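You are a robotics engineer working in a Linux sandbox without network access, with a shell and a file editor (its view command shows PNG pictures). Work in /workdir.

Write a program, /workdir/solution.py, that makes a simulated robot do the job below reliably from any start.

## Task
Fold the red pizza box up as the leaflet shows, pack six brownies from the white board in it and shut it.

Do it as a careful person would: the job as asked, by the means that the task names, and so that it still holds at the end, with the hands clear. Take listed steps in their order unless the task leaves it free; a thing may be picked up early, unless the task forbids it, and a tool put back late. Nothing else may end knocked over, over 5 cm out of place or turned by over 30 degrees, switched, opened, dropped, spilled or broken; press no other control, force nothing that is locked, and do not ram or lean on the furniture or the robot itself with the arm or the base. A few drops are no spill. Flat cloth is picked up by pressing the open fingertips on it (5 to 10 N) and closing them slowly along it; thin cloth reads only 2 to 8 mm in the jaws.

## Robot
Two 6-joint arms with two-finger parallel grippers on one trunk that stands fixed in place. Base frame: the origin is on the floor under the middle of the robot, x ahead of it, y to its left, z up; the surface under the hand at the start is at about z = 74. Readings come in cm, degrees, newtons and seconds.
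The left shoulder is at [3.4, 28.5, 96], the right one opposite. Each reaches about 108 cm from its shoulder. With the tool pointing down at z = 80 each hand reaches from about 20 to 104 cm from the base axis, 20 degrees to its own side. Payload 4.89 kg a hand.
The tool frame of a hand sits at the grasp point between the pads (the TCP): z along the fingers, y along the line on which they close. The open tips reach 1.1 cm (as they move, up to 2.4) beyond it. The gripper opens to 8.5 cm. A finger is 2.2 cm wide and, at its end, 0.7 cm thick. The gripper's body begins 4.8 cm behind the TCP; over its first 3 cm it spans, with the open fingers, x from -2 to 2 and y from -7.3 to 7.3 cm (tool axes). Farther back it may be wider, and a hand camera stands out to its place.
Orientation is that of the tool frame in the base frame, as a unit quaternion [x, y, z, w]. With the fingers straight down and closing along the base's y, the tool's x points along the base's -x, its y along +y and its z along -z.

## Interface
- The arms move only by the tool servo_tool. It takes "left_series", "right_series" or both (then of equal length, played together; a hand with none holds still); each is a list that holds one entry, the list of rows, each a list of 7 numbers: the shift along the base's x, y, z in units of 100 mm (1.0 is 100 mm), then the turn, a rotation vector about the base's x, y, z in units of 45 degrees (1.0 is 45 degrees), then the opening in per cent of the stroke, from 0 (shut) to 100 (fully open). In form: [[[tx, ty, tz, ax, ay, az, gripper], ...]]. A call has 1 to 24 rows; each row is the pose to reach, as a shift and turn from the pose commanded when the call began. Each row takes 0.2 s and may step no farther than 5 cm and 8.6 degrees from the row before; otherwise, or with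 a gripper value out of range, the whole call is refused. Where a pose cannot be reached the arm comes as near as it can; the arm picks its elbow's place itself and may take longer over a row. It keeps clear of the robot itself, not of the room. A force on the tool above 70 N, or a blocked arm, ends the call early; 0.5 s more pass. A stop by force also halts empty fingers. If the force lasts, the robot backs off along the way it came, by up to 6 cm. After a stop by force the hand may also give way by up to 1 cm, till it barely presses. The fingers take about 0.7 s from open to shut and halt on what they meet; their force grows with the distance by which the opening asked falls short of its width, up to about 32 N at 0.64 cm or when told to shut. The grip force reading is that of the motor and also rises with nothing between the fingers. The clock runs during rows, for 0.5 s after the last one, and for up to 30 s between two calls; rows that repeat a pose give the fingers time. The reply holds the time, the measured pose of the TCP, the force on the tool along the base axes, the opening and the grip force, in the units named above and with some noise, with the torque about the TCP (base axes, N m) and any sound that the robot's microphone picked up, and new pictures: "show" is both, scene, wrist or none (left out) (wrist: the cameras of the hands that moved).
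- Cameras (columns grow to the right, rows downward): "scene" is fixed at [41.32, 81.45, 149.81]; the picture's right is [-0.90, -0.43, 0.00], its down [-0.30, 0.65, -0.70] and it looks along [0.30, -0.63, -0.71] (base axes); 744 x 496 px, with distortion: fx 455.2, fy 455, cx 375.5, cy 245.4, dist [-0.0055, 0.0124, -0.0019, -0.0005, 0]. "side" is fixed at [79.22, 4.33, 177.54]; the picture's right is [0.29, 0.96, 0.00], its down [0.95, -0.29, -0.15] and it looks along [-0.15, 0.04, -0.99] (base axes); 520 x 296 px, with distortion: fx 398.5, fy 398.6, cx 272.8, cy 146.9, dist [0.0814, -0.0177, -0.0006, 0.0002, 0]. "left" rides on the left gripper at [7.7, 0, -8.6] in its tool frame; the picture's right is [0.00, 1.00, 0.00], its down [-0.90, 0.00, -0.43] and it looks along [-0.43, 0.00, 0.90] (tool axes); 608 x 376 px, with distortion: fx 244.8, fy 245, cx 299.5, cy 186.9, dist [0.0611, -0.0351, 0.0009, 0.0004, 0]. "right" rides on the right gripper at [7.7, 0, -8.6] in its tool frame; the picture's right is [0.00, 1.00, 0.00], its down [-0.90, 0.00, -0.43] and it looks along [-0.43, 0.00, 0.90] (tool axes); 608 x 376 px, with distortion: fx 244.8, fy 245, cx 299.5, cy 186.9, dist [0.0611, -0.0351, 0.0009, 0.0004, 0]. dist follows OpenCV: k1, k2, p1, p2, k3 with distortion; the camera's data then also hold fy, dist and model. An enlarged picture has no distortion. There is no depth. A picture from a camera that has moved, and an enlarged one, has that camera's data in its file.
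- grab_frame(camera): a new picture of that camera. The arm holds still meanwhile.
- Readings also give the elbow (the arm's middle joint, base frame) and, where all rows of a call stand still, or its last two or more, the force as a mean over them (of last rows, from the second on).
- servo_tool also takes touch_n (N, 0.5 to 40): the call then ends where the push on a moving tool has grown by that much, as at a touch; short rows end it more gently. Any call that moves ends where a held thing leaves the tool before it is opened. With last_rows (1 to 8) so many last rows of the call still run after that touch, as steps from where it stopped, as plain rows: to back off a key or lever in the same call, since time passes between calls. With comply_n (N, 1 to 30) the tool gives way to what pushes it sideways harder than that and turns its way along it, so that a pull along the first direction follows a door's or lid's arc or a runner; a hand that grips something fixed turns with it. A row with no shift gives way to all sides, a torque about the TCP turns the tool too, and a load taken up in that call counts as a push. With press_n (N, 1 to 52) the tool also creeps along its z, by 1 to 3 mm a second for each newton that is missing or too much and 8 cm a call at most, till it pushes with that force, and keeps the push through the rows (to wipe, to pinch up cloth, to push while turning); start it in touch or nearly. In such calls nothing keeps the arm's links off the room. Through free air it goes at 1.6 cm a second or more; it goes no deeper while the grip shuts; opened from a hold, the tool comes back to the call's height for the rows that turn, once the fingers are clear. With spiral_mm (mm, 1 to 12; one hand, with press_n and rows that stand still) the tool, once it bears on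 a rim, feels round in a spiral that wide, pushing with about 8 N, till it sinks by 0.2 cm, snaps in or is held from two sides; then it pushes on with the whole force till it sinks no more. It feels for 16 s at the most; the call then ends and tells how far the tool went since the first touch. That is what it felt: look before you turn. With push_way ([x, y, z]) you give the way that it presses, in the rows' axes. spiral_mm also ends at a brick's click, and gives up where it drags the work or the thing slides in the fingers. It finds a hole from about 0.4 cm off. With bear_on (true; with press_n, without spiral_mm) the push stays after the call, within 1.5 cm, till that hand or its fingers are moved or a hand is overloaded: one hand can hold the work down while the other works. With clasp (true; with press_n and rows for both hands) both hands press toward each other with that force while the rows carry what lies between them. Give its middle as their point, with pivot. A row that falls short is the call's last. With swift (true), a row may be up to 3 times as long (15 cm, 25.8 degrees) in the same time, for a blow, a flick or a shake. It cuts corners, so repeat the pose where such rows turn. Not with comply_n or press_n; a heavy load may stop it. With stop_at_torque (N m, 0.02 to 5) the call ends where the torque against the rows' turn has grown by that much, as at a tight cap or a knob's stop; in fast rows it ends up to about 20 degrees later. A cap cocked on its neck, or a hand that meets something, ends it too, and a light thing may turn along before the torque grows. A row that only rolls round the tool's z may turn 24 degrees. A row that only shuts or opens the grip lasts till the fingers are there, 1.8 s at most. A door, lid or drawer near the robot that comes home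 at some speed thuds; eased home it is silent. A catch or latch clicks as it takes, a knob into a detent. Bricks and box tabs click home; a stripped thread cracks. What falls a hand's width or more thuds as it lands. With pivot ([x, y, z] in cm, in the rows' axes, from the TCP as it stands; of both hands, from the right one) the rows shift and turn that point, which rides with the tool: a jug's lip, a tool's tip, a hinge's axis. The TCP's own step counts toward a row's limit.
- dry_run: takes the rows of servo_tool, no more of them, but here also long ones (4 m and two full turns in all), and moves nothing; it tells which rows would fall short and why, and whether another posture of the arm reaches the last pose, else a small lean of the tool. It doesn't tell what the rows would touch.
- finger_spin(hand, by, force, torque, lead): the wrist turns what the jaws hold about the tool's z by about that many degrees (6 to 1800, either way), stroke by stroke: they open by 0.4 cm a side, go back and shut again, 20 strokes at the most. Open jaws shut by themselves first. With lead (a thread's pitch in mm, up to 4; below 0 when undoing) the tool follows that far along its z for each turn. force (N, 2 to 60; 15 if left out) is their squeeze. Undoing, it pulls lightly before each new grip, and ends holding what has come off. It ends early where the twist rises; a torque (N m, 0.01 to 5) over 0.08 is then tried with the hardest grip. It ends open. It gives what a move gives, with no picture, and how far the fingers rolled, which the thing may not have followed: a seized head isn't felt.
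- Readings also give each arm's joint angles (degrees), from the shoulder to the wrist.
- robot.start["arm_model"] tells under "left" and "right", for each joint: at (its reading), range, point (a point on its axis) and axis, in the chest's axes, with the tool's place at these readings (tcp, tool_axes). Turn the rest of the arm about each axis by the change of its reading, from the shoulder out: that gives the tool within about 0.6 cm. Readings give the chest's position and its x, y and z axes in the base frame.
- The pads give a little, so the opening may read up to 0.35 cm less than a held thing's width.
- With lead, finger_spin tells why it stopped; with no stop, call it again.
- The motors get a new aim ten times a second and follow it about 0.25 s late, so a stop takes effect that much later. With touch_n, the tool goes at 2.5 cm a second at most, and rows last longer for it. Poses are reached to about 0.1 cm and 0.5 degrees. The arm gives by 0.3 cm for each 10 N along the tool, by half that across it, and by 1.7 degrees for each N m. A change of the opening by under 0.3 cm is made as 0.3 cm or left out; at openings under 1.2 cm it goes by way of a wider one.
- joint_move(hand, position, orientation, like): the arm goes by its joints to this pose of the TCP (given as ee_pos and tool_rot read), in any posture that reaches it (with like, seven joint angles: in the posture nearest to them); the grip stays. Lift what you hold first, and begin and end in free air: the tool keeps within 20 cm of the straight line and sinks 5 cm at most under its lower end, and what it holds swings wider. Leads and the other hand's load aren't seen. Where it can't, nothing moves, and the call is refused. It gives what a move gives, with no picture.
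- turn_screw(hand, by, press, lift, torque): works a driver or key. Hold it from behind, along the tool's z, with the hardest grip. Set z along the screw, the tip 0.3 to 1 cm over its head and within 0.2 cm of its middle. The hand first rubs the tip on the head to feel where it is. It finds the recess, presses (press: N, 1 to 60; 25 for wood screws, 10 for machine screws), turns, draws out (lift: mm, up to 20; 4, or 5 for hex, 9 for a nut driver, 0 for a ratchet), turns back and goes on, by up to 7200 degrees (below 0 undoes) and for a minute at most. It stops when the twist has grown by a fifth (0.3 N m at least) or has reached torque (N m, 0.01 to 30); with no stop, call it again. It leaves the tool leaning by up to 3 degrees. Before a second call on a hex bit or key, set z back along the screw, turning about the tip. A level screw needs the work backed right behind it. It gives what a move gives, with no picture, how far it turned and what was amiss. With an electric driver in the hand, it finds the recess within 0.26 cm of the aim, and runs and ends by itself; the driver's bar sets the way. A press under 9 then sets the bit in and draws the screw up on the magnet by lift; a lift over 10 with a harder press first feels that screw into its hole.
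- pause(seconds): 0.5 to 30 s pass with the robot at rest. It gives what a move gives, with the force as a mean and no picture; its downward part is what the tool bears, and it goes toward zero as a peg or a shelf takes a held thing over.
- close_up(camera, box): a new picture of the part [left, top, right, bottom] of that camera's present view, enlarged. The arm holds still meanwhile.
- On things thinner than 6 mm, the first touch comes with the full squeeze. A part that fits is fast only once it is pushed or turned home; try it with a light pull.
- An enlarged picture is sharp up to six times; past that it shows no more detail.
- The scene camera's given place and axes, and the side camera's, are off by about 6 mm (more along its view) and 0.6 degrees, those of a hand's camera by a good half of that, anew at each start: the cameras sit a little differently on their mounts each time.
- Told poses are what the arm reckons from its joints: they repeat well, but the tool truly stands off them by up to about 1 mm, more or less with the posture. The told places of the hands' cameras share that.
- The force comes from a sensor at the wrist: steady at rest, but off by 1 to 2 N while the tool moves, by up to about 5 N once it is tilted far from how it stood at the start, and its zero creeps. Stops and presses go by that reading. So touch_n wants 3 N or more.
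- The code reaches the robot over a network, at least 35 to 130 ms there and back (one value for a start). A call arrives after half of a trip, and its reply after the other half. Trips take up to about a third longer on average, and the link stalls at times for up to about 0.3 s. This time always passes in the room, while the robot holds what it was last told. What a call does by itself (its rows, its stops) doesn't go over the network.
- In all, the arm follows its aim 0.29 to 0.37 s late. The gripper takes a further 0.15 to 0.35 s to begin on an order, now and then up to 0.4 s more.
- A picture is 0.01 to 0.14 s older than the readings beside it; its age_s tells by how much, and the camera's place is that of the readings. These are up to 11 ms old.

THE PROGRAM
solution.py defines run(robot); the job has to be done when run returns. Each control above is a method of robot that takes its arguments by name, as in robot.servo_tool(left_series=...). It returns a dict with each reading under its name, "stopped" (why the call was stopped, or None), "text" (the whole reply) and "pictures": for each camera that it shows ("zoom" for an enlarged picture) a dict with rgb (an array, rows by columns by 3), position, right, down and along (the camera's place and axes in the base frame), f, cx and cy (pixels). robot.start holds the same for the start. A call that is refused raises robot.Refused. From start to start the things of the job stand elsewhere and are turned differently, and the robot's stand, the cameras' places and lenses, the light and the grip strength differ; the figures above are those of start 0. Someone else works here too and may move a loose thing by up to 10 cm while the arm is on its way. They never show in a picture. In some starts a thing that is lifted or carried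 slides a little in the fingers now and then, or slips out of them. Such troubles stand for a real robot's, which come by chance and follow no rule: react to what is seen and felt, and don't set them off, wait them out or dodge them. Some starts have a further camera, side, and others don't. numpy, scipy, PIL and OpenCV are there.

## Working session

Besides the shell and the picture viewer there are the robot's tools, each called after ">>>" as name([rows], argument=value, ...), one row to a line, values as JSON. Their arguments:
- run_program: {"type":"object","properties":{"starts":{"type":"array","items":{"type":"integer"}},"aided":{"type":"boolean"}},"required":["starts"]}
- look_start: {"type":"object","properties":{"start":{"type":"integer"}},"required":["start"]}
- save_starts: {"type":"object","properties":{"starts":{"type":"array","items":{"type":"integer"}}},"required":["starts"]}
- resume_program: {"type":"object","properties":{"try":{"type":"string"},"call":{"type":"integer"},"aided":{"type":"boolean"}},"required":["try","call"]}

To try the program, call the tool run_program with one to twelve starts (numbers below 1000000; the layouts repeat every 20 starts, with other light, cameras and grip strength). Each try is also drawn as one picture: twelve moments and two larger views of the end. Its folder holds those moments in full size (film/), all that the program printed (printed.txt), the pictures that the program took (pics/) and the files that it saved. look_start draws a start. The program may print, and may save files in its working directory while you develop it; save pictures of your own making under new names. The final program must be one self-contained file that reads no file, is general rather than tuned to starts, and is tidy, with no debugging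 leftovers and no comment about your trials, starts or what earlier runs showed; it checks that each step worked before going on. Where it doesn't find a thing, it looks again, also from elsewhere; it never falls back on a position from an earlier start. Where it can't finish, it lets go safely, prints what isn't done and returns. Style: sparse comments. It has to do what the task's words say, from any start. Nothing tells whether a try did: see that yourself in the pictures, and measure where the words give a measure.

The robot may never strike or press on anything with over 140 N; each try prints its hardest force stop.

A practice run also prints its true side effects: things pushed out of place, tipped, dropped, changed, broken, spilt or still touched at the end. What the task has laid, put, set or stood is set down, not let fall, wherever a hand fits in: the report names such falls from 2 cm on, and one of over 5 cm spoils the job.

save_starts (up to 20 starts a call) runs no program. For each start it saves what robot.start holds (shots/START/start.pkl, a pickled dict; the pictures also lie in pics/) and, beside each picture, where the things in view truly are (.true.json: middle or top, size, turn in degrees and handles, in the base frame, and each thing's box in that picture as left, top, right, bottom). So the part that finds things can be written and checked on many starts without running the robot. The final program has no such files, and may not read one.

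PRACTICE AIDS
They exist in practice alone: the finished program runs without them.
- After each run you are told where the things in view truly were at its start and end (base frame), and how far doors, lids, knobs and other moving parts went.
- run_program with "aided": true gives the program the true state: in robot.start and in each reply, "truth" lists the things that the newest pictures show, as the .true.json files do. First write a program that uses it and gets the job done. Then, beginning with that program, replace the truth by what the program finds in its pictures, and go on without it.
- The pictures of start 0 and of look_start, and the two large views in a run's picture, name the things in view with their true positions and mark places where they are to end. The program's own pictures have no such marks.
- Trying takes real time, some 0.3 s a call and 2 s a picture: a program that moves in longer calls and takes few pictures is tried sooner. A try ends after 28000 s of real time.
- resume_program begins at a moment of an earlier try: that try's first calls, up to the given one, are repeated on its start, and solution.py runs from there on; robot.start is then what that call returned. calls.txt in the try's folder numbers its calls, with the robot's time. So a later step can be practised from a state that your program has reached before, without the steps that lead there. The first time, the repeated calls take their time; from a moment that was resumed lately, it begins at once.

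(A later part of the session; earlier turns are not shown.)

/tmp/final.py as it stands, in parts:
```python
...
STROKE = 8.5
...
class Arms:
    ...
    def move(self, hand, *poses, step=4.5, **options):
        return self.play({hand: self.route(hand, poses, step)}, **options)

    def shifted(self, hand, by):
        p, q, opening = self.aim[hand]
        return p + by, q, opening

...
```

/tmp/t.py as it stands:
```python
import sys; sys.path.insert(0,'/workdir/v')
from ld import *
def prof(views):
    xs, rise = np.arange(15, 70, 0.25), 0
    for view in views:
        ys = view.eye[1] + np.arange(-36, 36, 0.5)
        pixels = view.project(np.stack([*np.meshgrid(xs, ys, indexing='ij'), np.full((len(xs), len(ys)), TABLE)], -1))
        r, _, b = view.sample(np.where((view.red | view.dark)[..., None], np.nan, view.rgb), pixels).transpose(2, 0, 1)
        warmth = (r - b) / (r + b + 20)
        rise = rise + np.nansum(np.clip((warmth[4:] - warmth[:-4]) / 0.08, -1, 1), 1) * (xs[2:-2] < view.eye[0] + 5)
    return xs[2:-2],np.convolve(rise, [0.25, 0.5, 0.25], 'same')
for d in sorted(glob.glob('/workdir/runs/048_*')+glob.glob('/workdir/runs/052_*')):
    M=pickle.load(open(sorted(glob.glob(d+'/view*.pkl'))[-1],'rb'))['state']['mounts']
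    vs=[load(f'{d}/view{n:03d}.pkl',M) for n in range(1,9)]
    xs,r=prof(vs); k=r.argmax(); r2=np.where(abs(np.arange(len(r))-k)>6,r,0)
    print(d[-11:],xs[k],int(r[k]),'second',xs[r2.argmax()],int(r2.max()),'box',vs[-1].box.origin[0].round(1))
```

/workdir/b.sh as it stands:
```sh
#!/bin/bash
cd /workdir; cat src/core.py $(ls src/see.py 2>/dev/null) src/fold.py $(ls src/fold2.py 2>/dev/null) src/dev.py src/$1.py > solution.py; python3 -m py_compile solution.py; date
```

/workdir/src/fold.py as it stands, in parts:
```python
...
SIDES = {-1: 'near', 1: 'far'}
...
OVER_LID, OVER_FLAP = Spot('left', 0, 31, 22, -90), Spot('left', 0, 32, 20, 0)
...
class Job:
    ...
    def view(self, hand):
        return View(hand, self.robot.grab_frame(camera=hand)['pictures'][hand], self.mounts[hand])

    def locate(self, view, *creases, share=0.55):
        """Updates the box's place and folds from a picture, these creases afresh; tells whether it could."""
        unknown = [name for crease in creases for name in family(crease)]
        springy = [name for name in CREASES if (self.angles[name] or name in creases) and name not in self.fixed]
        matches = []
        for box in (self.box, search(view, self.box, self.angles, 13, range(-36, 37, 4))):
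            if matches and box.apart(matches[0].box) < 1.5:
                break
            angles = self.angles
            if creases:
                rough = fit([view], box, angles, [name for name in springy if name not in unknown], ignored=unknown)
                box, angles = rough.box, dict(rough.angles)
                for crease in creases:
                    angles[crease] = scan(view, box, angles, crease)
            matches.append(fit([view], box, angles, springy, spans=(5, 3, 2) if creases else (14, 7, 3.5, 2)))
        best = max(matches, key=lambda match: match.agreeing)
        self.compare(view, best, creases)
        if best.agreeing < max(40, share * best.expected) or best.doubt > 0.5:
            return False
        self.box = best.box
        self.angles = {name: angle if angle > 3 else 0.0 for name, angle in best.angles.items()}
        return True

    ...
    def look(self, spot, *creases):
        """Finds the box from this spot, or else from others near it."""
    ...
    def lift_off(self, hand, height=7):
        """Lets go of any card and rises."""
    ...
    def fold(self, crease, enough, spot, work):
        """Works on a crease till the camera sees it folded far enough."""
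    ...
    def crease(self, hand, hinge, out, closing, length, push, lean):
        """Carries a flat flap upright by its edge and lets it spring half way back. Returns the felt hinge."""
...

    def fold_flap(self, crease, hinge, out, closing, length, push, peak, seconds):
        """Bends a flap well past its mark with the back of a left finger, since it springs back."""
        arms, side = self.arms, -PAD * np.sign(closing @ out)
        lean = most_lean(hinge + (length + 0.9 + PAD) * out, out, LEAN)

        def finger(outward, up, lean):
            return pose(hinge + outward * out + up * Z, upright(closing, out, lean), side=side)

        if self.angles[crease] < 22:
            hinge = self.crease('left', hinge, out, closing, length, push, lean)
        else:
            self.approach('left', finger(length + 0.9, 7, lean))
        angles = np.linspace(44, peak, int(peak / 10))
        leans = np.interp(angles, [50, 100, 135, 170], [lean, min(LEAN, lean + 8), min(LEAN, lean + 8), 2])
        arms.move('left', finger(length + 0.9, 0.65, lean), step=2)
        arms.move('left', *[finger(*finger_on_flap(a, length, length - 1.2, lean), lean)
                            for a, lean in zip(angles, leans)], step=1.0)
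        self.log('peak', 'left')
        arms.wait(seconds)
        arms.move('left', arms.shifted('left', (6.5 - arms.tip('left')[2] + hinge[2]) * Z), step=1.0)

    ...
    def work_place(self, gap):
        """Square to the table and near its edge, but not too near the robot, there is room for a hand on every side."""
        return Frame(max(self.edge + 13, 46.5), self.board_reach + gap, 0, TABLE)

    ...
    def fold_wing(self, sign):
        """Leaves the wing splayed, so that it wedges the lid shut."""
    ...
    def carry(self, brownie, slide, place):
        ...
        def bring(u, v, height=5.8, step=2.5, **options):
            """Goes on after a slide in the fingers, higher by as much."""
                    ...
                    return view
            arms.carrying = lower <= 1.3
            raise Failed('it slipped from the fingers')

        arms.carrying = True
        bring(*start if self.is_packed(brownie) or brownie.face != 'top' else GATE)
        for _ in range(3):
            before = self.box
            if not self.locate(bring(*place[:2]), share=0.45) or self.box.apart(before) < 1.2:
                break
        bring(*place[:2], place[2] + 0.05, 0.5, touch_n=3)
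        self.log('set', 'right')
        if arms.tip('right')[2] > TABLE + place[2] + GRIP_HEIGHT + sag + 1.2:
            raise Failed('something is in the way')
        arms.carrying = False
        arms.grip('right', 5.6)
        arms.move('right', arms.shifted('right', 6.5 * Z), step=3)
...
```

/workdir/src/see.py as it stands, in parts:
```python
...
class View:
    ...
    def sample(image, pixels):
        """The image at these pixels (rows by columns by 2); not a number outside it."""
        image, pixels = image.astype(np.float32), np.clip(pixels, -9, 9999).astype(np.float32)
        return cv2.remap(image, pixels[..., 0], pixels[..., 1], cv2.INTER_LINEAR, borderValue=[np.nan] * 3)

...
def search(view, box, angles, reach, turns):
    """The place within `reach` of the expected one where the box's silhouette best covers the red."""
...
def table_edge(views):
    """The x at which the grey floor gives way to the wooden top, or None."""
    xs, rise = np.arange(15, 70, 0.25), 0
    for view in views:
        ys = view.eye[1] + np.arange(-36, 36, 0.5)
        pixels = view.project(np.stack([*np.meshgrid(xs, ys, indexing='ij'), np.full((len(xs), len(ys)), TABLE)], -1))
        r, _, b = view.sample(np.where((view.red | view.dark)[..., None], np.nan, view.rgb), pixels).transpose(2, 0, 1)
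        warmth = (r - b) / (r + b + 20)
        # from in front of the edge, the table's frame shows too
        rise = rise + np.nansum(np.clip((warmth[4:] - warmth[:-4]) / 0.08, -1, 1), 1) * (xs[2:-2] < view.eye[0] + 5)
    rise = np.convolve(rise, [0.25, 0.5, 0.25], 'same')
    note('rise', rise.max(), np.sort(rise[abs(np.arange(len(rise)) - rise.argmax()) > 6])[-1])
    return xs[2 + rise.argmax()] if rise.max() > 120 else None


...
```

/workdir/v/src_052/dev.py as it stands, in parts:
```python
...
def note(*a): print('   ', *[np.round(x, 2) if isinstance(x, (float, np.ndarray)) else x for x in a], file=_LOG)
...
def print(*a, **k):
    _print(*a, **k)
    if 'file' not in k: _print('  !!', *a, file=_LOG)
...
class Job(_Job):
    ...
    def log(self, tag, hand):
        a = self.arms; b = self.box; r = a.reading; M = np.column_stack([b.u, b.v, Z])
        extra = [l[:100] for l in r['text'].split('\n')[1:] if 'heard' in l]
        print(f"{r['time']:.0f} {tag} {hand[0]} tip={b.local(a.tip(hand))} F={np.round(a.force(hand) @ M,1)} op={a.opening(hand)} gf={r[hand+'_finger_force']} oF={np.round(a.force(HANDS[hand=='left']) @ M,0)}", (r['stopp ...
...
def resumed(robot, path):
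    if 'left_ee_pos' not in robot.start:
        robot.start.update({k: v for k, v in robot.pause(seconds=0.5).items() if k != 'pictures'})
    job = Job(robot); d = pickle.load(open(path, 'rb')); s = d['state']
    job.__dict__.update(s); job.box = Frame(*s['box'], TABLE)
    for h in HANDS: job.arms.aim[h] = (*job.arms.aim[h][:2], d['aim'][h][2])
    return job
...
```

```bash
cd /workdir && python3 - <<'E'
s=open('src/see.py').read()
s=s.replace("""        r, _, b = view.sample(np.where((view.red | view.dark)[..., None], np.nan, view.rgb), pixels).transpose(2, 0, 1)
""","""        covered = cv2.dilate((view.red | view.dark).astype(np.uint8), np.ones((5, 5), np.uint8))
        r, _, b = view.sample(np.where(covered[..., None], np.nan, view.rgb), pixels).transpose(2, 0, 1)
""").replace("if rise.max() > 120 else None","if rise.max() > 90 else None")
open('src/see.py','w').write(s)
t=open('/tmp/t.py').read()
t=t.replace("np.where((view.red | view.dark)[..., None], np.nan, view.rgb)","np.where(cv2.dilate((view.red | view.dark).astype(np.uint8), np.ones((5, 5), np.uint8))[..., None], np.nan, view.rgb)")
open('/tmp/t.py','w').write(t)
E
python3 /tmp/t.py; sed -n '/def lift_edge/,/def crease/p' src/fold.py; cat b.sh; cat src/m0.py
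```

```text
048_start20 49.5 466 second 54.5 36 box 67.0
048_start21 40.0 561 second 44.0 7 box 55.9
048_start22 35.25 521 second 41.25 32 box 52.4
048_start23 39.75 406 second 53.25 35 box 60.6
048_start25 50.0 178 second 35.5 24 box 61.2
048_start27 40.0 343 second 59.25 34 box 55.9
048_start31 50.0 263 second 55.75 62 box 62.8
048_start33 34.75 562 second 45.5 9 box 52.7
048_start34 29.75 365 second 39.75 85 box 45.7
048_start36 30.0 469 second 39.0 45 box 48.0
048_start38 30.0 570 second 36.5 79 box 48.2
048_start39 45.25 304 second 54.5 40 box 63.1
052_start24 50.0 475 second 35.5 33 box 68.9
052_start28 35.0 544 second 51.5 18 box 53.5
052_start29 34.75 487 second 39.75 31 box 51.1
052_start30 39.75 798 second 49.75 71 box 58.5
052_start32 45.0 325 second 49.75 20 box 58.7
052_start37 40.0 558 second 44.5 55 box 57.1
052_start40 49.75 352 second 54.75 34 box 67.0
052_start42 35.0 602 second 41.0 41 box 52.1
052_start53 34.75 588 second 45.5 13 box 52.9
052_start54 30.0 380 second 39.75 92 box 46.4
052_start56 30.0 505 second 37.0 42 box 48.2
052_start58 29.75 520 second 36.5 60 box 47.8
    def lift_edge(self, hand, hinge, out, closing, length, push, lean):
        """Pushes on a flat flap's cut edge and carries it up by friction. Returns where the hinge is felt to be."""
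        arms, side, angle, overhang = self.arms, -PAD * np.sign(closing @ out), 32, min(-5, lean)

        def finger(outward, up):
            return pose(hinge + outward * out + up * Z, upright(closing, out, overhang), side=side)

        self.approach(hand, finger(-1.6, 0.8))
        if not arms.move(hand, finger(-1.6, -0.5), step=0.25, touch_n=3):
            raise Failed('no card under the finger')
        # only a finger that rubs on the table catches the thin edge
        low, beside = arms.tip(hand, side)[2] - hinge[2] - CARD - 0.1, length + 0.9
        self.log('card', hand)
        arms.move(hand, finger(-1.6, 2.2), *[finger(beside, up) for up in (2.2, 0.8, low + 0.3, low)])
        for eased in (0, 0.06, 0.1):
            if not arms.move(hand, finger(length - 0.2, low + eased), step=0.28, touch_n=30):
                break
            note('JAM', eased)
        self.log('table', hand)
        press = dict(press_n=push, push_way=[float(c) for c in -out])
        for _ in range(3):
            arms.play({hand: [arms.aim[hand]] * 4}, **press)
            self.log('edge', hand)
            if arms.force(hand) @ out > 0.8 * push or (arms.tip(hand, side) - hinge) @ out < length - 1.2:
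                break
        if arms.force(hand) @ out < 0.6 * push:
            raise Failed('no edge to push on')
        start = arms.tip(hand, side) + arms.aim[hand][0] - arms.measured(hand)[0]
        rows = [pose(start + length * sind(a) * Z - out * length * (1 - cosd(a)),
                     upright(closing, out, np.interp(a, [0, 10, angle], [overhang, min(0, lean), lean])), side=side)
                for a in (1, 2.5, 4.5, 7, 10, 13, 16, 20, 24, 28, angle)]
        arms.play({hand: rows}, **press)
        self.log('risen', hand)
        tip = arms.tip(hand, side)
        height = min(tip[2] - hinge[2] + CARD / 2 * cosd(angle), length)
        felt = (tip - hinge) @ out - np.sqrt(length ** 2 - height ** 2)
        note('felt', felt, lean)
        if abs(felt) > 2.0 or arms.force(hand) @ out < 0.3 * push:
            raise Failed('the edge slipped off the finger')
        return hinge + felt * out

    def crease(self, hand, hinge, out, closing, length, push, lean):
#!/bin/bash
cd /workdir; cat src/core.py $(ls src/see.py 2>/dev/null) src/fold.py $(ls src/fold2.py 2>/dev/null) src/dev.py src/$1.py > solution.py; python3 -m py_compile solution.py; date
```

```bash
cd /workdir && for d in runs/048_* runs/052_*; do python3 - $d <<'E'
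import sys,re
d=sys.argv[1]; L=open(d+'/log.txt').read().split('\n')
e=[float(l.split()[1]) for l in L if re.match(r' +edge \d',l)][-1]; e=round(e/5)*5
for i,l in enumerate(L):
    m=re.search(r'table l tip=\[ *(-1[\d.]+) +(2[\d.]+) +(\S+?) *\] F=\[(.*?)\]',l)
    if m:
        lk=[x for x in L[:i] if 'look#' in x][-1]; mm=re.search(r'\[ *([\d.]+) +[-\d.]+ *\] (\S+) .*err=\[ *(\S+)',lk)
        x=float(mm.group(1))-float(mm.group(3)); yaw=float(mm.group(2))-float(lk.split('err=')[1].split(']')[1].split()[0])
        import math
        w=x-13.2-24*math.sin(math.radians(yaw))-e
        nxt=[re.search(r'tip=\[(.*?)\] F=\[(.*?)\]',y).groups() for y in L[i+1:i+5] if ' edge l' in y or 'risen' in y]
        print(d[-11:],e,f'wing edge inside table by {w:.2f}','z',m.group(3),'F',m.group(4),nxt[-2:], 'SLIP' if any('slipped off' in y for y in L[i:i+7]) else '')
E
done | sort -k8 -n | cut -c1-220
```

```text
048_start39 45 wing edge inside table by -1.22 z -0.17 F -6.5 -0.1 -0.1 [('-13.76  24.03  -0.21', '-17.3   0.2   2.8'), ('-12.57  24.04   1.67', '-17.9   0.4   2.5')] 
052_start30 40 wing edge inside table by -0.92 z -0.1 F -2.9  1.8  0.9 [('-13.73  24.01  -0.13', '-16.4   1.7   3.8'), ('-12.6   24.02   1.69', '-19.7   4.4   3.3')] 
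048_start33 35 wing edge inside table by -0.70 z -0.13 F -2.6 -0.6 -0.8 [('-13.62  24.03  -0.16', '-17.6  -0.8   3. '), ('-12.51  24.06   1.8 ', '-15.   -0.2   1.8')] 
048_start20 50 wing edge inside table by -0.40 z -0.07 F -2.5  1.8  1.4 [('-13.55  23.98  -0.1 ', '-17.7   2.2   6.1'), ('-12.39  24.     1.68', '-17.8   1.6   2.8')] 
048_start25 50 wing edge inside table by -0.40 z -0.14 F -2.3 -0.7  0.2 [('-13.51  24.05  -0.18', '-16.8   1.8   3. '), ('-12.34  24.1    1.63', '-18.8   0.7   2. ')] 
048_start27 40 wing edge inside table by -0.40 z -0.08 F -4.7  1.5  1.4 [('-13.49  24.05  -0.12', '-21.2   2.9   5. '), ('-12.35  24.1    1.64', '-18.    2.9   1.5')] 
052_start37 40 wing edge inside table by -0.40 z -0.16 F -3.4  1.7  0.8 [('-13.6   24.06  -0.17', '-17.7   1.6   3.2'), ('-12.63  24.06   1.7 ', '-18.8   1.    1.7')] 
052_start40 50 wing edge inside table by -0.40 z -0.14 F -3.4  0.8  1.  [('-13.59  24.04  -0.17', '-16.2   1.9   3.8'), ('-12.27  24.04   1.66', '-18.5   2.7   2.1')] 
048_start21 40 wing edge inside table by -0.20 z -0.12 F -2.3 -1.1  2.  [('-13.56  23.95  -0.13', '-18.1   1.6   3.2'), ('-12.62  23.99   1.72', '-18.7   1.9   2.5')] 
048_start31 50 wing edge inside table by -0.20 z -0.04 F -5.2 -0.7  0.6 [('-13.75  23.95  -0.07', '-16.7   0.8   3.7'), ('-12.6   23.98   1.78', '-18.5   2.2   2.9')] 
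052_start28 35 wing edge inside table by -0.20 z -0.07 F -0.8  0.8 -0.7 [('-13.63  23.91  -0.13', '-20.9   1.9   3.3'), ('-12.84  23.91   1.8 ', '-15.7   1.1   0.1')] 
048_start23 40 wing edge inside table by -0.10 z -0.11 F -4.1 -1.5  0.4 [('-13.73  23.96  -0.13', '-20.7   0.3   4.4'), ('-12.55  24.02   1.71', '-16.8   0.9   2.1')] 
052_start32 45 wing edge inside table by -0.10 z -0.09 F -5.7  2.   1.5 [('-13.85  24.01  -0.09', '-20.6   1.4   4.5'), ('-12.61  23.99   1.7 ', '-18.3   1.6   2.2')] 
052_start42 35 wing edge inside table by -0.10 z -0.08 F -5.8  0.5  1.  [('-13.85  24.    -0.08', '-21.    0.9   5.1'), ('-12.95  24.04   1.68', '-17.8   2.    1.2')] 
052_start24 50 wing edge inside table by 0.00 z -0.07 F -7.9 -1.   2.7 [('-13.88  24.03  -0.05', '-21.4   1.5   6.3'), ('-12.71  24.09   1.59', '-18.6   1.4   1.9')] 
052_start29 35 wing edge inside table by 0.00 z -0.13 F -5.2 -0.8  1.9 [('-13.83  23.96  -0.12', '-19.9  -0.    5.4'), ('-12.77  23.98   1.77', '-16.7   2.1   2.1')] 
048_start22 35 wing edge inside table by 0.10 z -0.15 F -5.2 -0.9  0.6 [('-13.75  24.02  -0.17', '-18.8  -0.2   4.5'), ('-12.63  24.07   1.71', '-19.4   0.8   1.7')] 
052_start53 35 wing edge inside table by 0.12 z -0.14 F -3.7  0.5 -0.1 [('-13.67  24.02  -0.16', '-18.4   0.9   5. '), ('-12.57  24.08   1.73', '-17.6   0.2   1.7')] 
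052_start54 30 wing edge inside table by 3.20 z 0.07 F -8.1 -0.3  8.6 [('-13.79  24.01   0.06', '-18.7  -0.7  11.6'), ('-12.27  24.03   1.97', ' 0.1 -0.8 -0.2')] SLIP
052_start56 30 wing edge inside table by 3.20 z 0.03 F -8.8  1.2  9.1 [('-13.84  24.05   0.03', '-19.    1.1  12.5'), ('-12.83  24.06   1.79', '-17.7   2.8   1.8')] 
048_start38 30 wing edge inside table by 3.30 z 0.02 F -4.7  0.1  7.  [('-13.64  23.99   0.02', '-17.8   1.9   9.8'), ('-12.93  23.97   1.87', '-15.6   3.1   0.4')] 
048_start34 30 wing edge inside table by 3.40 z 0.01 F -6.7 -0.1  8.8 [('-13.74  23.97   0.  ', '-18.2   3.2  11.2'), ('-13.05  23.96   1.78', '-16.3   3.9   1.2')] 
052_start58 30 wing edge inside table by 3.40 z 0.02 F -4.4 -0.7  6.6 [('-13.65  24.     0.02', '-17.5   2.4  10.3'), ('-12.93  23.94   1.79', '-18.    3.4   1.8')] 
048_start36 30 wing edge inside table by 3.50 z 0. F -5.9  0.2  7.3 [('-13.73  23.91   0.  ', '-19.1   0.7  12. '), ('-12.97  23.94   1.83', '-16.8   3.1   1.7')] 
052_start54 30 wing edge inside table by 3.72 z 0.07 F -20.1   2.4  11.9 [('-14.39  24.03   0.07', '-19.7   2.6  11.5'), ('-13.24  24.09   1.88', '-17.5   1.3   1.9')] 
```

```bash
cd /workdir && python3 - <<'E'
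s=open('src/fold.py').read()
old="""            hinge = self.crease('left', hinge, out, closing, length, push, lean)
"""
assert old in s
s=s.replace(old,"""            try:
                hinge = self.crease('left', hinge, out, closing, length, push, lean)
            except Failed:
                self.lift_off('left')
                self.draw_out(hinge + length * out)
                raise
""")
s=s.replace('''    def fold_flap(self,''','''    def draw_out(self, end):
        """Where a flap ends right at the table's edge, the finger catches on that: slides the box a little past it."""
        arms, hand, inside = self.arms, self.holder[0], end[0] - self.edge
        note('inside', inside)
        if -0.5 < inside < 1.2:
            arms.move(hand, arms.shifted(hand, -(inside + 1.1) * X), step=0.3, press_n=20, push_way=[0, 0, -1])
            self.log('drawn', hand)

    def fold_flap(self,''')
open('src/fold.py','w').write(s)
E
./b.sh m0; timeout 300 python3 v/mock.py 2>&1 | tail -3
```

```text
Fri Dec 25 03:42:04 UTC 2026
pack 531 278
shut_lid 567 293
stand_back 568 294
```

>>> run_program(starts=[104,105], aided=true)

```text
start 104: the program ran to its end; ended at 603 s after 377 calls; force stops 0; side effects: none; picture: runs/054_start104/film.png
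truly, at the start (base frame, cm): red pizza box middle [68.6, 15.7, 74.1], turned 7.0 degrees; brownie middle [71.5, -24.5, 76.2], turned 86.0 degrees; red pizza box inside top [68.5, 15.9, 74.3], turned 7.0 degrees; brownie middle [64.7, -15.4, 76.2], turned 79.0 degrees; brownie middle [63.5, -23.3, 76.2], turned 76.0 degrees; brownie middle [80.5, -17.8, 76.2], turned 84.0 degrees; brownie middle [72.6, -16.6, 76.2], turned 83.0 degrees; brownie middle [79.4, -25.7, 76.2], turned 77.0 degrees; red pizza box left side middle [56.6, 14.2, 74.1], turned to 0.0 degrees (shut 90.0, open 0.0); red pizza box left front ear middle [58.2, 1.6, 74.1], turned to -0.0 degrees (shut 90.0, open 0.0); red pizza box left back ear middle [55.0, 26.6, 74.1], turned to 0.0 degrees (shut 90.0, open 0.0); red pizza box front wall middle [70.2, 3.3, 74.1], turned to -0.0 degrees (shut 90.0, open 0.0); skinning box front clip middle [67.0, -35.1, 74.6], turned to 0.0 degrees (shut 0.0, open 90.0); red pizza box wall top middle [70.5, 0.5, 74.1], turned to -0.0 degrees (shut 90.0, open 0.0); red pizza box back wall middle [66.9, 28.2, 74.1], turned to -0.0 degrees (shut 90.0, open 0.0); red pizza box inner wall middle [70.8, -2.1, 74.1], turned to 0.0 degrees (shut 90.0, open 0.0)
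truly, at the end (base frame, cm): red pizza box middle [63.3, 5.4, 74.1], turned -2.0 degrees; brownie middle [68.8, 9.5, 75.5], turned 87.0 degrees; red pizza box inside top [63.3, 5.6, 74.3], turned -2.0 degrees; brownie middle [58.2, 9.9, 75.5], turned 87.0 degrees; brownie middle [63.6, 9.7, 75.5], turned 88.0 degrees; brownie middle [68.7, 2.4, 75.5], turned 88.0 degrees; brownie middle [57.9, 2.9, 75.5], turned 88.0 degrees; brownie middle [63.4, 2.8, 75.5], turned 87.0 degrees; red pizza box lid middle [63.3, 5.9, 78.6], turned to 91.6 degrees (shut 90.0, open 0.0); red pizza box back wall middle [63.7, 15.5, 76.6], turned to 90.5 degrees (shut 90.0, open 0.0); red pizza box left back ear middle [56.7, 15.5, 76.6], turned to 90.3 degrees (shut 90.0, open 0.0); red pizza box left front ear middle [56.2, -4.2, 76.6], turned to 89.6 degrees (shut 90.0, open 0.0); red pizza box wall top middle [62.9, -4.4, 78.9], turned to 92.5 degrees (shut 90.0, open 0.0); red pizza box right back ear middle [70.6, 14.9, 76.6], turned to 92.0 degrees (shut 90.0, open 0.0); red pizza box left lid wing middle [54.0, 6.0, 76.7], turned to 87.8 degrees (shut 90.0, open 0.0); red pizza box left side middle [53.6, 5.8, 76.6], turned to 89.4 degrees (shut 90.0, open 0.0)
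truly, parts that move: red pizza box left side turns from 90 (shut) to 0 (open) degrees: 0 at the start, 0 to 131.6 on the way, 89.4 at the end; red pizza box left front ear turns from 90 (shut) to 0 (open) degrees: -0 at the start, -0 to 138.4 on the way, 89.6 at the end; red pizza box left back ear turns from 90 (shut) to 0 (open) degrees: 0 at the start, 0 to 158.1 on the way, 90.3 at the end; red pizza box front wall turns from 90 (shut) to 0 (open) degrees: -0 at the start, -0 to 91.8 on the way, 89.4 at the end; skinning box front clip turns from 0 (shut) to 90 (open) degrees: 0 at the start, 0 to 0 on the way, 0 at the end; red pizza box wall top turns from 90 (shut) to 0 (open) degrees: -0 at the start, -1.9 to 94.6 on the way, 92.5 at the end; red pizza box back wall turns from 90 (shut) to 0 (open) degrees: -0 at the start, -0.2 to 90.5 on the way, 90.5 at the end; red pizza box inner wall turns from 90 (shut) to 0 (open) degrees: 0 at the start, 0 to 125.3 on the way, 86.7 at the end
brownie: it slipped from the fingers
The box is folded, packed with six brownies and shut.

start 105: the program ran to its end; ended at 583 s after 355 calls; force stops 0; side effects: none; picture: runs/054_start105/film.png
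truly, at the start (base frame, cm): red pizza box middle [61.2, 13.7, 74.1], turned 0.0 degrees; brownie middle [68.6, -29.0, 76.2], turned -106.0 degrees; red pizza box inside top [61.2, 13.8, 74.3], turned 0.0 degrees; brownie middle [61.0, -26.5, 76.2], turned -105.0 degrees; brownie middle [76.2, -31.4, 76.2], turned -110.0 degrees; brownie middle [78.6, -23.8, 76.2], turned -113.0 degrees; brownie middle [71.0, -21.3, 76.2], turned -103.0 degrees; brownie middle [63.4, -18.9, 76.2], turned -112.0 degrees; red pizza box left side middle [49.1, 13.7, 74.1], turned to -0.0 degrees (shut 90.0, open 0.0); red pizza box front wall middle [61.2, 1.1, 74.1], turned to -0.0 degrees (shut 90.0, open 0.0); red pizza box left front ear middle [49.1, 0.9, 74.1], turned to -0.0 degrees (shut 90.0, open 0.0); red pizza box wall top middle [61.2, -1.6, 74.1], turned to -0.0 degrees (shut 90.0, open 0.0); red pizza box inner wall middle [61.2, -4.3, 74.1], turned to 0.0 degrees (shut 90.0, open 0.0); skinning box right clip middle [56.7, -47.5, 74.6], turned to 0.0 degrees (shut 0.0, open 90.0); skinning box front clip middle [67.0, -40.1, 74.6], turned to 0.0 degrees (shut 0.0, open 90.0); red pizza box right side middle [73.2, 13.7, 74.1], turned to 0.0 degrees (shut 90.0, open 0.0)
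truly, at the end (base frame, cm): red pizza box middle [63.3, 1.3, 74.1], turned -3.0 degrees; brownie middle [68.9, 5.2, 75.5], turned -93.0 degrees; red pizza box inside top [63.3, 1.5, 74.3], turned -3.0 degrees; brownie middle [58.2, 5.7, 75.5], turned -93.0 degrees; brownie middle [63.5, 5.6, 75.5], turned -93.0 degrees; brownie middle [68.7, -1.6, 75.5], turned -93.0 degrees; brownie middle [57.9, -1.2, 75.5], turned -93.0 degrees; brownie middle [63.2, -1.5, 75.5], turned -93.0 degrees; red pizza box lid middle [63.3, 1.8, 78.6], turned to 91.6 degrees (shut 90.0, open 0.0); red pizza box back wall middle [63.8, 11.5, 76.6], turned to 90.5 degrees (shut 90.0, open 0.0); red pizza box left back ear middle [56.8, 11.4, 76.6], turned to 90.5 degrees (shut 90.0, open 0.0); red pizza box left front ear middle [56.1, -8.2, 76.6], turned to 89.6 degrees (shut 90.0, open 0.0); red pizza box wall top middle [62.9, -8.5, 78.9], turned to 92.3 degrees (shut 90.0, open 0.0); red pizza box right back ear middle [70.7, 10.8, 76.6], turned to 90.6 degrees (shut 90.0, open 0.0); red pizza box left lid wing middle [54.0, 1.9, 76.7], turned to 87.8 degrees (shut 90.0, open 0.0); red pizza box left side middle [53.6, 1.8, 76.6], turned to 89.4 degrees (shut 90.0, open 0.0)
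truly, parts that move: red pizza box left side turns from 90 (shut) to 0 (open) degrees: -0 at the start, -0.1 to 131.8 on the way, 89.4 at the end; red pizza box front wall turns from 90 (shut) to 0 (open) degrees: -0 at the start, -0 to 90.7 on the way, 89.4 at the end; red pizza box left front ear turns from 90 (shut) to 0 (open) degrees: -0 at the start, -0 to 136.7 on the way, 89.6 at the end; red pizza box wall top turns from 90 (shut) to 0 (open) degrees: -0 at the start, -1.8 to 94.3 on the way, 92.3 at the end; red pizza box inner wall turns from 90 (shut) to 0 (open) degrees: 0 at the start, 0 to 124.2 on the way, 86.9 at the end; skinning box right clip turns from 0 (shut) to 90 (open) degrees: 0 at the start, 0 to 0 on the way, 0 at the end; skinning box front clip turns from 0 (shut) to 90 (open) degrees: 0 at the start, 0 to 0 on the way, 0 at the end; red pizza box right side turns from 90 (shut) to 0 (open) degrees: 0 at the start, 0 to 131.1 on the way, 89.4 at the end
The box is folded, packed with six brownies and shut.
```

```bash
cd /workdir && grep -n -B6 -A6 "card l tip=\[ *-11" runs/054_start104/log.txt | cut -c1-200 | head -40; sed -n 112,119p runs/053_start104/calls.txt
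```

```text
112 196.5 s grab_frame
113 200.2 s servo_tool
114 203.2 s servo_tool
115 204.7 s servo_tool
116 205.6 s servo_tool
117 207.6 s servo_tool
118 208.5 s servo_tool
119 212.7 s servo_tool
```

```bash
cd /workdir && awk '$1>235 && $1<300' runs/054_start104/log.txt | cut -c1-200 | head -30
```

```text
243 look#25 r [63.15  6.37] -0.2 q=104/110=0.95 d=0.05 err=[-0.05  0.07] -0.2 
247 look#26 l [63.19  6.25] -0.2 q=142/204=0.70 d=0.06 err=[-0.01 -0.05] -0.2 
252 bear r tip=[-0.06 17.97  0.72] F=[-0.   5.4 43.8] op=3.25 gf=5.4 oF=[-0.  0.  0.] 
252 look#27 l [63.18  6.25] -0.3 q=158/203=0.78 d=0.05 err=[-0.02 -0.05] -0.3 
256 card l tip=[-8.37 24.03  0.31] F=[-0.6 -1.1  2.1] op=0.0 gf=18.5 oF=[-1.  5. 44.] stopped in row 6 (left hand): the force on the tool changed 
260 table l tip=[-13.89  23.98  -0.11] F=[-7.5  2.4  1.4] op=0.0 gf=18.6 oF=[-1.  5. 44.] 
261 edge l tip=[-13.87  23.99  -0.12] F=[-20.6   1.3   3.3] op=0.0 gf=17.9 oF=[ 0.  5. 43.] 
264 risen l tip=[-12.72  23.98   1.67] F=[-17.6   1.7   1.3] op=0.0 gf=17.7 oF=[ 4.  3. 43.] 
271 peak l tip=[-8.55 23.97  2.58] F=[-6.  1. -1.] op=0.0 gf=18.4 oF=[ 4.  2. 45.] 
275 look#28 l [63.37  6.02] -1.1 q=137/172=0.80 d=0.06 err=[ 0.07 -0.18] -0.1 NWg=59/59
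280 card l tip=[ 8.35 24.01  0.29] F=[-0.9 -0.7  1.9] op=0.0 gf=19.3 oF=[ 4.  2. 45.] stopped in row 6 (left hand): the force on the tool changed 
283 table l tip=[13.68 23.99  0.01] F=[2.9 0.3 3.4] op=0.0 gf=18.8 oF=[ 4.  2. 45.] 
285 edge l tip=[13.31 24.03  0.08] F=[15.5  1.5 -0.3] op=0.0 gf=19.0 oF=[ 1.  0. 46.] 
286 edge l tip=[13.2  24.1   0.07] F=[16.2  1.7  1.2] op=0.0 gf=18.9 oF=[-0. -1. 47.] 
289 risen l tip=[12.21 24.15  2.11] F=[14.8  2.   3.7] op=0.0 gf=18.8 oF=[-3. -2. 46.] 
296 peak l tip=[ 8.34 24.04  2.71] F=[ 5.2  0.7 -0.6] op=0.0 gf=18.9 oF=[-3. -1. 46.] 
```

```bash
cd /workdir && cat > src/p1.py <<'E'

def main(robot):
    job = resumed(robot, '/workdir/runs/054_start104/view027.pkl')
    job.snaps = False
    job.arms.aim['left'] = (*job.arms.aim['left'][:2], STROKE)
    job.look(OVER_LID)
    for sign in SIDES:
        job.fold_wing(sign)
E
./b.sh p1
```

```text
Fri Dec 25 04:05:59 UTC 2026
```

>>> resume_program(try="053_start104", call=141, aided=true)

```text
start 104: the program ran to its end; ended at 327 s after 42 calls; force stops 0; side effects: cake box lid is still touched; picture: runs/055_start104/film.png
truly, at the start (base frame, cm): red pizza box middle [68.6, 15.7, 74.1], turned 7.0 degrees; brownie middle [71.5, -24.5, 76.2], turned 86.0 degrees; red pizza box inside top [68.5, 15.9, 74.3], turned 7.0 degrees; brownie middle [64.7, -15.4, 76.2], turned 79.0 degrees; brownie middle [63.5, -23.3, 76.2], turned 76.0 degrees; brownie middle [80.5, -17.8, 76.2], turned 84.0 degrees; brownie middle [72.6, -16.6, 76.2], turned 83.0 degrees; brownie middle [79.4, -25.7, 76.2], turned 77.0 degrees; red pizza box left side middle [56.6, 14.2, 74.1], turned to 0.0 degrees (shut 90.0, open 0.0); red pizza box left front ear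 middle [58.2, 1.6, 74.1], turned to -0.0 degrees (shut 90.0, open 0.0); red pizza box left back ear middle [55.0, 26.6, 74.1], turned to 0.0 degrees (shut 90.0, open 0.0); red pizza box front wall middle [70.2, 3.3, 74.1], turned to -0.0 degrees (shut 90.0, open 0.0); skinning box front clip middle [67.0, -35.1, 74.6], turned to 0.0 degrees (shut 0.0, open 90.0); red pizza box wall top middle [70.5, 0.5, 74.1], turned to -0.0 degrees (shut 90.0, open 0.0); red pizza box back wall middle [66.9, 28.2, 74.1], turned to -0.0 degrees (shut 90.0, open 0.0); red pizza box inner wall middle [70.8, -2.1, 74.1], turned to 0.0 degrees (shut 90.0, open 0.0)
truly, at the end (base frame, cm): red pizza box middle [62.1, 5.8, 74.2], turned 1.0 degrees; brownie middle [71.5, -24.5, 76.2], turned 86.0 degrees; red pizza box inside top [62.1, 5.9, 74.3], turned 1.0 degrees; brownie middle [64.7, -15.4, 76.2], turned 79.0 degrees; brownie middle [63.5, -23.3, 76.2], turned 76.0 degrees; brownie middle [80.5, -17.8, 76.2], turned 84.0 degrees; brownie middle [72.6, -16.6, 76.2], turned 83.0 degrees; brownie middle [79.4, -25.7, 76.2], turned 77.0 degrees; red pizza box back wall middle [62.0, 18.3, 74.1], turned to -0.2 degrees (shut 90.0, open 0.0); red pizza box lid middle [61.9, 30.4, 74.1], turned to 0.2 degrees (shut 90.0, open 0.0); red pizza box left back ear middle [55.1, 15.5, 76.6], turned to 91.3 degrees (shut 90.0, open 0.0); red pizza box right back ear middle [69.0, 15.6, 76.6], turned to 91.6 degrees (shut 90.0, open 0.0); red pizza box left lid wing middle [51.8, 30.6, 75.8], turned to 60.6 degrees (shut 90.0, open 0.0); red pizza box right lid wing middle [72.1, 30.8, 75.7], turned to 57.6 degrees (shut 90.0, open 0.0); red pizza box left side middle [52.5, 5.7, 76.6], turned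 to 89.6 degrees (shut 90.0, open 0.0); red pizza box right side middle [71.8, 5.8, 76.6], turned to 89.6 degrees (shut 90.0, open 0.0)
truly, parts that move: red pizza box left side turns from 90 (shut) to 0 (open) degrees: 0 at the start, 0 to 131.9 on the way, 89.6 at the end; red pizza box left front ear turns from 90 (shut) to 0 (open) degrees: -0 at the start, -0 to 140.4 on the way, 89.6 at the end; red pizza box left back ear turns from 90 (shut) to 0 (open) degrees: 0 at the start, 0 to 158.2 on the way, 91.3 at the end; red pizza box front wall turns from 90 (shut) to 0 (open) degrees: -0 at the start, -0 to 91.2 on the way, 89.4 at the end; skinning box front clip turns from 0 (shut) to 90 (open) degrees: 0 at the start, 0 to 0 on the way, 0 at the end; red pizza box wall top turns from 90 (shut) to 0 (open) degrees: -0 at the start, -1.9 to 94.6 on the way, 92.9 at the end; red pizza box back wall turns from 90 (shut) to 0 (open) degrees: -0 at the start, -0.2 to 0.4 on the way, -0.2 at the end; red pizza box inner wall turns from 90 (shut) to 0 (open) degrees: 0 at the start, 0 to 125.3 on the way, 86.2 at the end
near wing: the edge slipped off the finger
```

```bash
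cd /workdir && cut -c1-200 runs/055_start104/log.txt
```

```text
255 look#1 l [63.4   6.24] -0.7 q=164/203=0.81 d=0.05 err=[-0.1  -0.06] -0.7 
259 card l tip=[-8.35 23.97  0.3 ] F=[-0.1 -0.6  2. ] op=0.0 gf=19.1 oF=[-2.  3. 45.] stopped in row 6 (left hand): the force on the tool changed 
263 table l tip=[-14.19  24.02  -0.07] F=[-15.3   0.7   5.1] op=0.0 gf=19.7 oF=[-1.  3. 44.] 
264 edge l tip=[-14.19  24.02  -0.07] F=[-21.5   1.3   7.4] op=0.0 gf=19.5 oF=[-1.  4. 44.] 
267 risen l tip=[-11.    24.02   1.75] F=[-0.3  0.4 -0.4] op=0.0 gf=19.2 oF=[-2.  3. 45.] 
    felt -2.37 15
    inside 0.48
271 drawn r tip=[-1.42 17.57  0.7 ] F=[ 8.6 -0.6 19.5] op=3.28 gf=5.0 oF=[-0.  0. -1.] 
  !! near wing: the edge slipped off the finger
274 look#2 l [62.39  5.82] -0.2 q=163/187=0.87 d=0.05 err=[-0.01 -0.08] -0.2 NWg=7/0
278 bear r tip=[-0.75 17.94  0.68] F=[-0.5  1.8 44.5] op=3.36 gf=6.9 oF=[-1.  0. -1.] 
282 card l tip=[-8.36 23.98  0.3 ] F=[-0.7 -0.7  2.4] op=0.0 gf=19.1 oF=[ 1.  3. 45.] stopped in row 6 (left hand): the force on the tool changed 
286 table l tip=[-14.27  24.    -0.17] F=[-14.5   1.4   2.7] op=0.0 gf=19.2 oF=[ 1.  4. 45.] 
288 edge l tip=[-14.23  23.99  -0.18] F=[-18.6   1.9   4.2] op=0.0 gf=19.6 oF=[ 1.  4. 44.] 
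290 risen l tip=[-13.03  24.06   1.65] F=[-17.5   3.2   1.7] op=0.0 gf=19.2 oF=[ 4.  2. 43.] 
    felt -0.39 15
297 peak l tip=[-8.84 23.97  2.57] F=[-6.1  1.1 -0.5] op=0.0 gf=19.6 oF=[ 4.  2. 44.] 
302 look#3 l [62.16  5.65] -0.8 q=142/172=0.83 d=0.06 err=[-0.04 -0.15] -0.8 NWg=60/61
306 card l tip=[ 8.33 24.03  0.31] F=[ 0.3 -0.2  1.7] op=0.0 gf=18.6 oF=[ 4.  1. 45.] stopped in row 6 (left hand): the force on the tool changed 
309 table l tip=[13.74 23.99  0.03] F=[ 2.2 -0.4  3.8] op=0.0 gf=18.9 oF=[ 3.  0. 44.] 
311 edge l tip=[13.38 24.02  0.05] F=[15.6  1.7  0.7] op=0.0 gf=18.6 oF=[ 2. -0. 45.] 
312 edge l tip=[13.24 24.06  0.07] F=[17.6  3.1  0.1] op=0.0 gf=18.7 oF=[-0. -2. 46.] 
315 risen l tip=[12.26 24.12  2.12] F=[16.8  2.1  3.3] op=0.0 gf=18.5 oF=[-3. -2. 46.] 
    felt -0.89 15
323 peak l tip=[ 8.45 24.06  2.69] F=[ 5.3  0.5 -1.1] op=0.0 gf=18.2 oF=[-3. -2. 46.] 
327 look#4 l [62.08  5.72] 0.0 q=137/172=0.80 d=0.06 err=[-0.02 -0.08] -1.0 FWg=58/58
```

```bash
cd /workdir && sed -i 's/max(self.edge + 13, 46.5)/max(self.edge + 12.4, 46.5)/' src/fold.py && cat > v/margins.py <<'E'
import re,glob,sys,numpy as np,collections
ds=[d for p in sys.argv[1:] for d in sorted(glob.glob(f'/workdir/runs/{p}_start*'))]
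Q=[];A=collections.defaultdict(list);last=[];D=[]
for d in ds:
    L=open(d+'/log.txt').read().split('\n'); looks=[l for l in L if 'look#' in l]
    for l in looks[5:]:
        m=re.search(r'look#(\d+) (\w).*q=(\d+)/(\d+)=([\d.]+) d=([\d.]+)',l); Q.append((float(m.group(5)),int(m.group(3)),d[-12:],m.group(1),m.group(2),l.split()[0])); D.append(float(m.group(6)))
        for k,a,b in re.findall(r'(\w+)=(-?\d+)/(-?\d+|nan)(?= |$)',l): A[k].append((int(a),b,d[-12:]+'#'+m.group(1)))
    last.append(re.search(r'=([\d.]+) d=',looks[-1]).group(1))
Q.sort(); print('lowest q',Q[:14]); print('fewest',sorted(Q,key=lambda q:q[1])[:5]); print('doubt',sorted(D)[-5:]); print('last',sorted(last))
for k,v in A.items():
    v.sort(); print(k,len(v),'est/true',' '.join(f'{a}/{b}' for a,b,_ in v if a>8)[:150],'... max',v[-1][:2])
E
python3 v/margins.py 048 052 054; grep -h "waiting\|packed" runs/048*/log.txt runs/052*/log.txt | grep -o "(0\.[0-9]*, 'top'" | sort | uniq -c | head -8; grep -h -o "^ *[a-z]* " runs/052*/log.txt | sort | uniq -c | sort -rn | head -20
```

```text
lowest q [(0.43, 79, '/052_start28', '13', 'l', '19'), (0.45, 43, '/048_start33', '83', 'r', '546'), (0.53, 53, '/048_start33', '59', 'r', '470'), (0.53, 123, '/052_start28', '11', 'l', '16'), (0.55, 145, '/052_start30', '13', 'l', '18'), (0.57, 141, '/052_start30', '11', 'l', '16'), (0.6, 64, '/052_start53', '57', 'r', '477'), (0.6, 128, '054_start105', '28', 'l', '277'), (0.61, 87, '/048_start33', '75', 'r', '521'), (0.61, 89, '/052_start37', '74', 'r', '556'), (0.61, 130, '054_start105', '29', 'l', '302'), (0.61, 131, '/048_start38', '31', 'l', '286'), (0.61, 132, '/048_start33', '32', 'l', '324'), (0.61, 132, '/048_start38', '32', 'l', '310')]
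fewest [(0.65, 34, '/048_start33', '67', 'r', '495'), (0.7, 37, '/052_start28', '77', 'r', '499'), (0.72, 38, '/052_start53', '65', 'r', '502'), (0.73, 40, '/052_start24', '67', 'r', '512'), (0.74, 40, '/048_start36', '85', 'r', '590')]
doubt [0.11, 0.11, 0.11, 0.11, 0.66]
last ['0.74', '0.77', '0.78', '0.78', '0.78', '0.78', '0.78', '0.79', '0.79', '0.79', '0.79', '0.79', '0.79', '0.79', '0.80', '0.80', '0.80', '0.81', '0.81', '0.81', '0.81', '0.82', '0.83', '0.83', '0.84', '0.85']
NW 35 est/true 10/10 75/76 76/76 76/76 76/76 76/76 76/76 76/76 76/76 76/76 76/76 76/77 76/77 77/76 77/76 77/76 77/77 77/77 77/77 77/77 77/77 78/77 78/77 78/77 78/78  ... max (78, '78')
FW 27 est/true 74/75 75/75 75/75 75/75 75/75 75/75 75/75 75/75 75/76 76/75 76/76 76/76 76/76 76/76 76/76 76/76 76/76 76/76 76/76 76/76 76/76 76/76 76/76 77/76 77/77  ... max (77, '77')
FBE 48 est/true 80/90 83/92 84/91 85/90 85/92 89/90 90/91 91/90 91/91 91/91 91/91 91/91 92/91 92/91 92/91 92/91 92/91 92/91 92/92 92/92 92/92 92/92 92/92 92/92 92/92  ... max (103, '91')
NBE 50 est/true 90/nan 91/90 91/91 91/91 91/91 91/91 91/92 91/nan 91/nan 92/90 92/91 92/91 92/91 92/91 92/91 92/91 92/91 92/91 92/92 92/92 92/92 92/92 92/93 92/nan 92 ... max (101, '92')
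FFE 26 est/true 73/73 73/74 73/74 73/74 74/74 74/74 74/74 74/74 74/74 75/75 75/75 75/75 75/75 75/76 75/76 75/76 76/76 76/76 76/76 76/76 76/76 76/76 76/76 76/77 76/77  ... max (77, '77')
NFE 26 est/true 73/74 74/74 74/74 74/74 74/75 74/75 74/75 74/75 74/75 74/75 74/75 75/75 75/75 75/76 75/76 75/76 75/76 75/76 75/76 75/76 75/76 75/76 75/76 76/76 76/76  ... max (77, '78')
inner 52 est/true 18/nan 26/nan 26/nan 26/nan 27/nan 29/nan 29/nan 34/35 34/35 35/27 35/34 35/34 35/34 35/34 35/35 35/35 35/36 35/36 36/30 37/30 37/32 37/34 37/35 37/35 ... max (87, '96')
front 26 est/true 42/44 42/45 43/44 43/44 43/45 43/45 43/45 44/44 44/44 44/44 44/45 44/45 44/45 44/45 44/45 44/45 44/46 44/nan 45/45 45/45 45/45 45/46 45/46 45/46 45/46 ... max (46, '46')
NWg 31 est/true 54/54 57/58 57/58 58/58 58/58 58/58 58/58 58/58 58/59 59/58 59/59 59/59 59/59 59/59 59/59 59/59 59/59 59/59 59/59 59/60 60/59 60/60 61/59 61/59 61/59  ... max (61, '61')
FWg 26 est/true 56/57 57/58 58/57 58/58 58/58 58/58 58/58 58/58 58/58 58/58 58/58 58/58 58/58 58/58 58/58 58/58 59/58 59/58 59/58 59/58 59/58 59/58 59/58 59/59 59/59  ... max (59, '59')
flap 26 est/true 101/101 101/101 101/101 101/101 101/101 101/101 101/101 101/101 101/101 101/101 102/101 102/101 102/101 102/101 102/101 102/101 102/101 102/101 102/10 ... max (102, '101')
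back 27 est/true 31/39 37/nan 38/nan 38/nan 38/nan 38/nan 38/nan 38/nan 38/nan 38/nan 39/nan 39/nan 39/nan 39/nan 39/nan 39/nan 39/nan 39/nan 39/nan 39/nan 39/nan 39/n ... max (40, 'nan')
top 19 est/true 92/83 92/83 92/83 92/83 92/83 92/83 92/83 92/83 92/83 92/83 92/83 92/83 92/83 92/83 92/83 92/83 92/83 92/83 92/83 ... max (92, '83')
lid 1 est/true 18/12 ... max (18, '12')
      1 (0.3, 'top'
      2 (0.32, 'top'
      2 (0.33, 'top'
      2 (0.34, 'top'
      3 (0.35, 'top'
      4 (0.36, 'top'
      5 (0.37, 'top'
      6 (0.38, 'top'
    295     nut 
    115     
     89     packed 
     79     over 
     78     hover 
     77     waiting 
     74     felt 
     24   
     14     hidden 
     13     survey 
     12     rise 
     12     edge 
      3     slid 
```

```bash
cd /workdir && python3 - <<'E'
s=open('src/fold.py').read()
s=s.replace("def locate(self, view, *creases, share=0.55):","def locate(self, view, *creases, share=0.45):")
assert "self.locate(bring(*place[:2]), share=0.45)" in s
s=s.replace("self.locate(bring(*place[:2]), share=0.45)","self.locate(bring(*place[:2]))")
open('src/fold.py','w').write(s)
E
./b.sh m0; timeout 300 python3 v/mock.py 2>&1 | tail -2; python3 final.py; awk 'length>120' solution.py; rm -rf v/src_056; cp -r src v/src_056
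```

```text
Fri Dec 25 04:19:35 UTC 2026
shut_lid 567 293
stand_back 568 294
1403 lines; over 125: []
```

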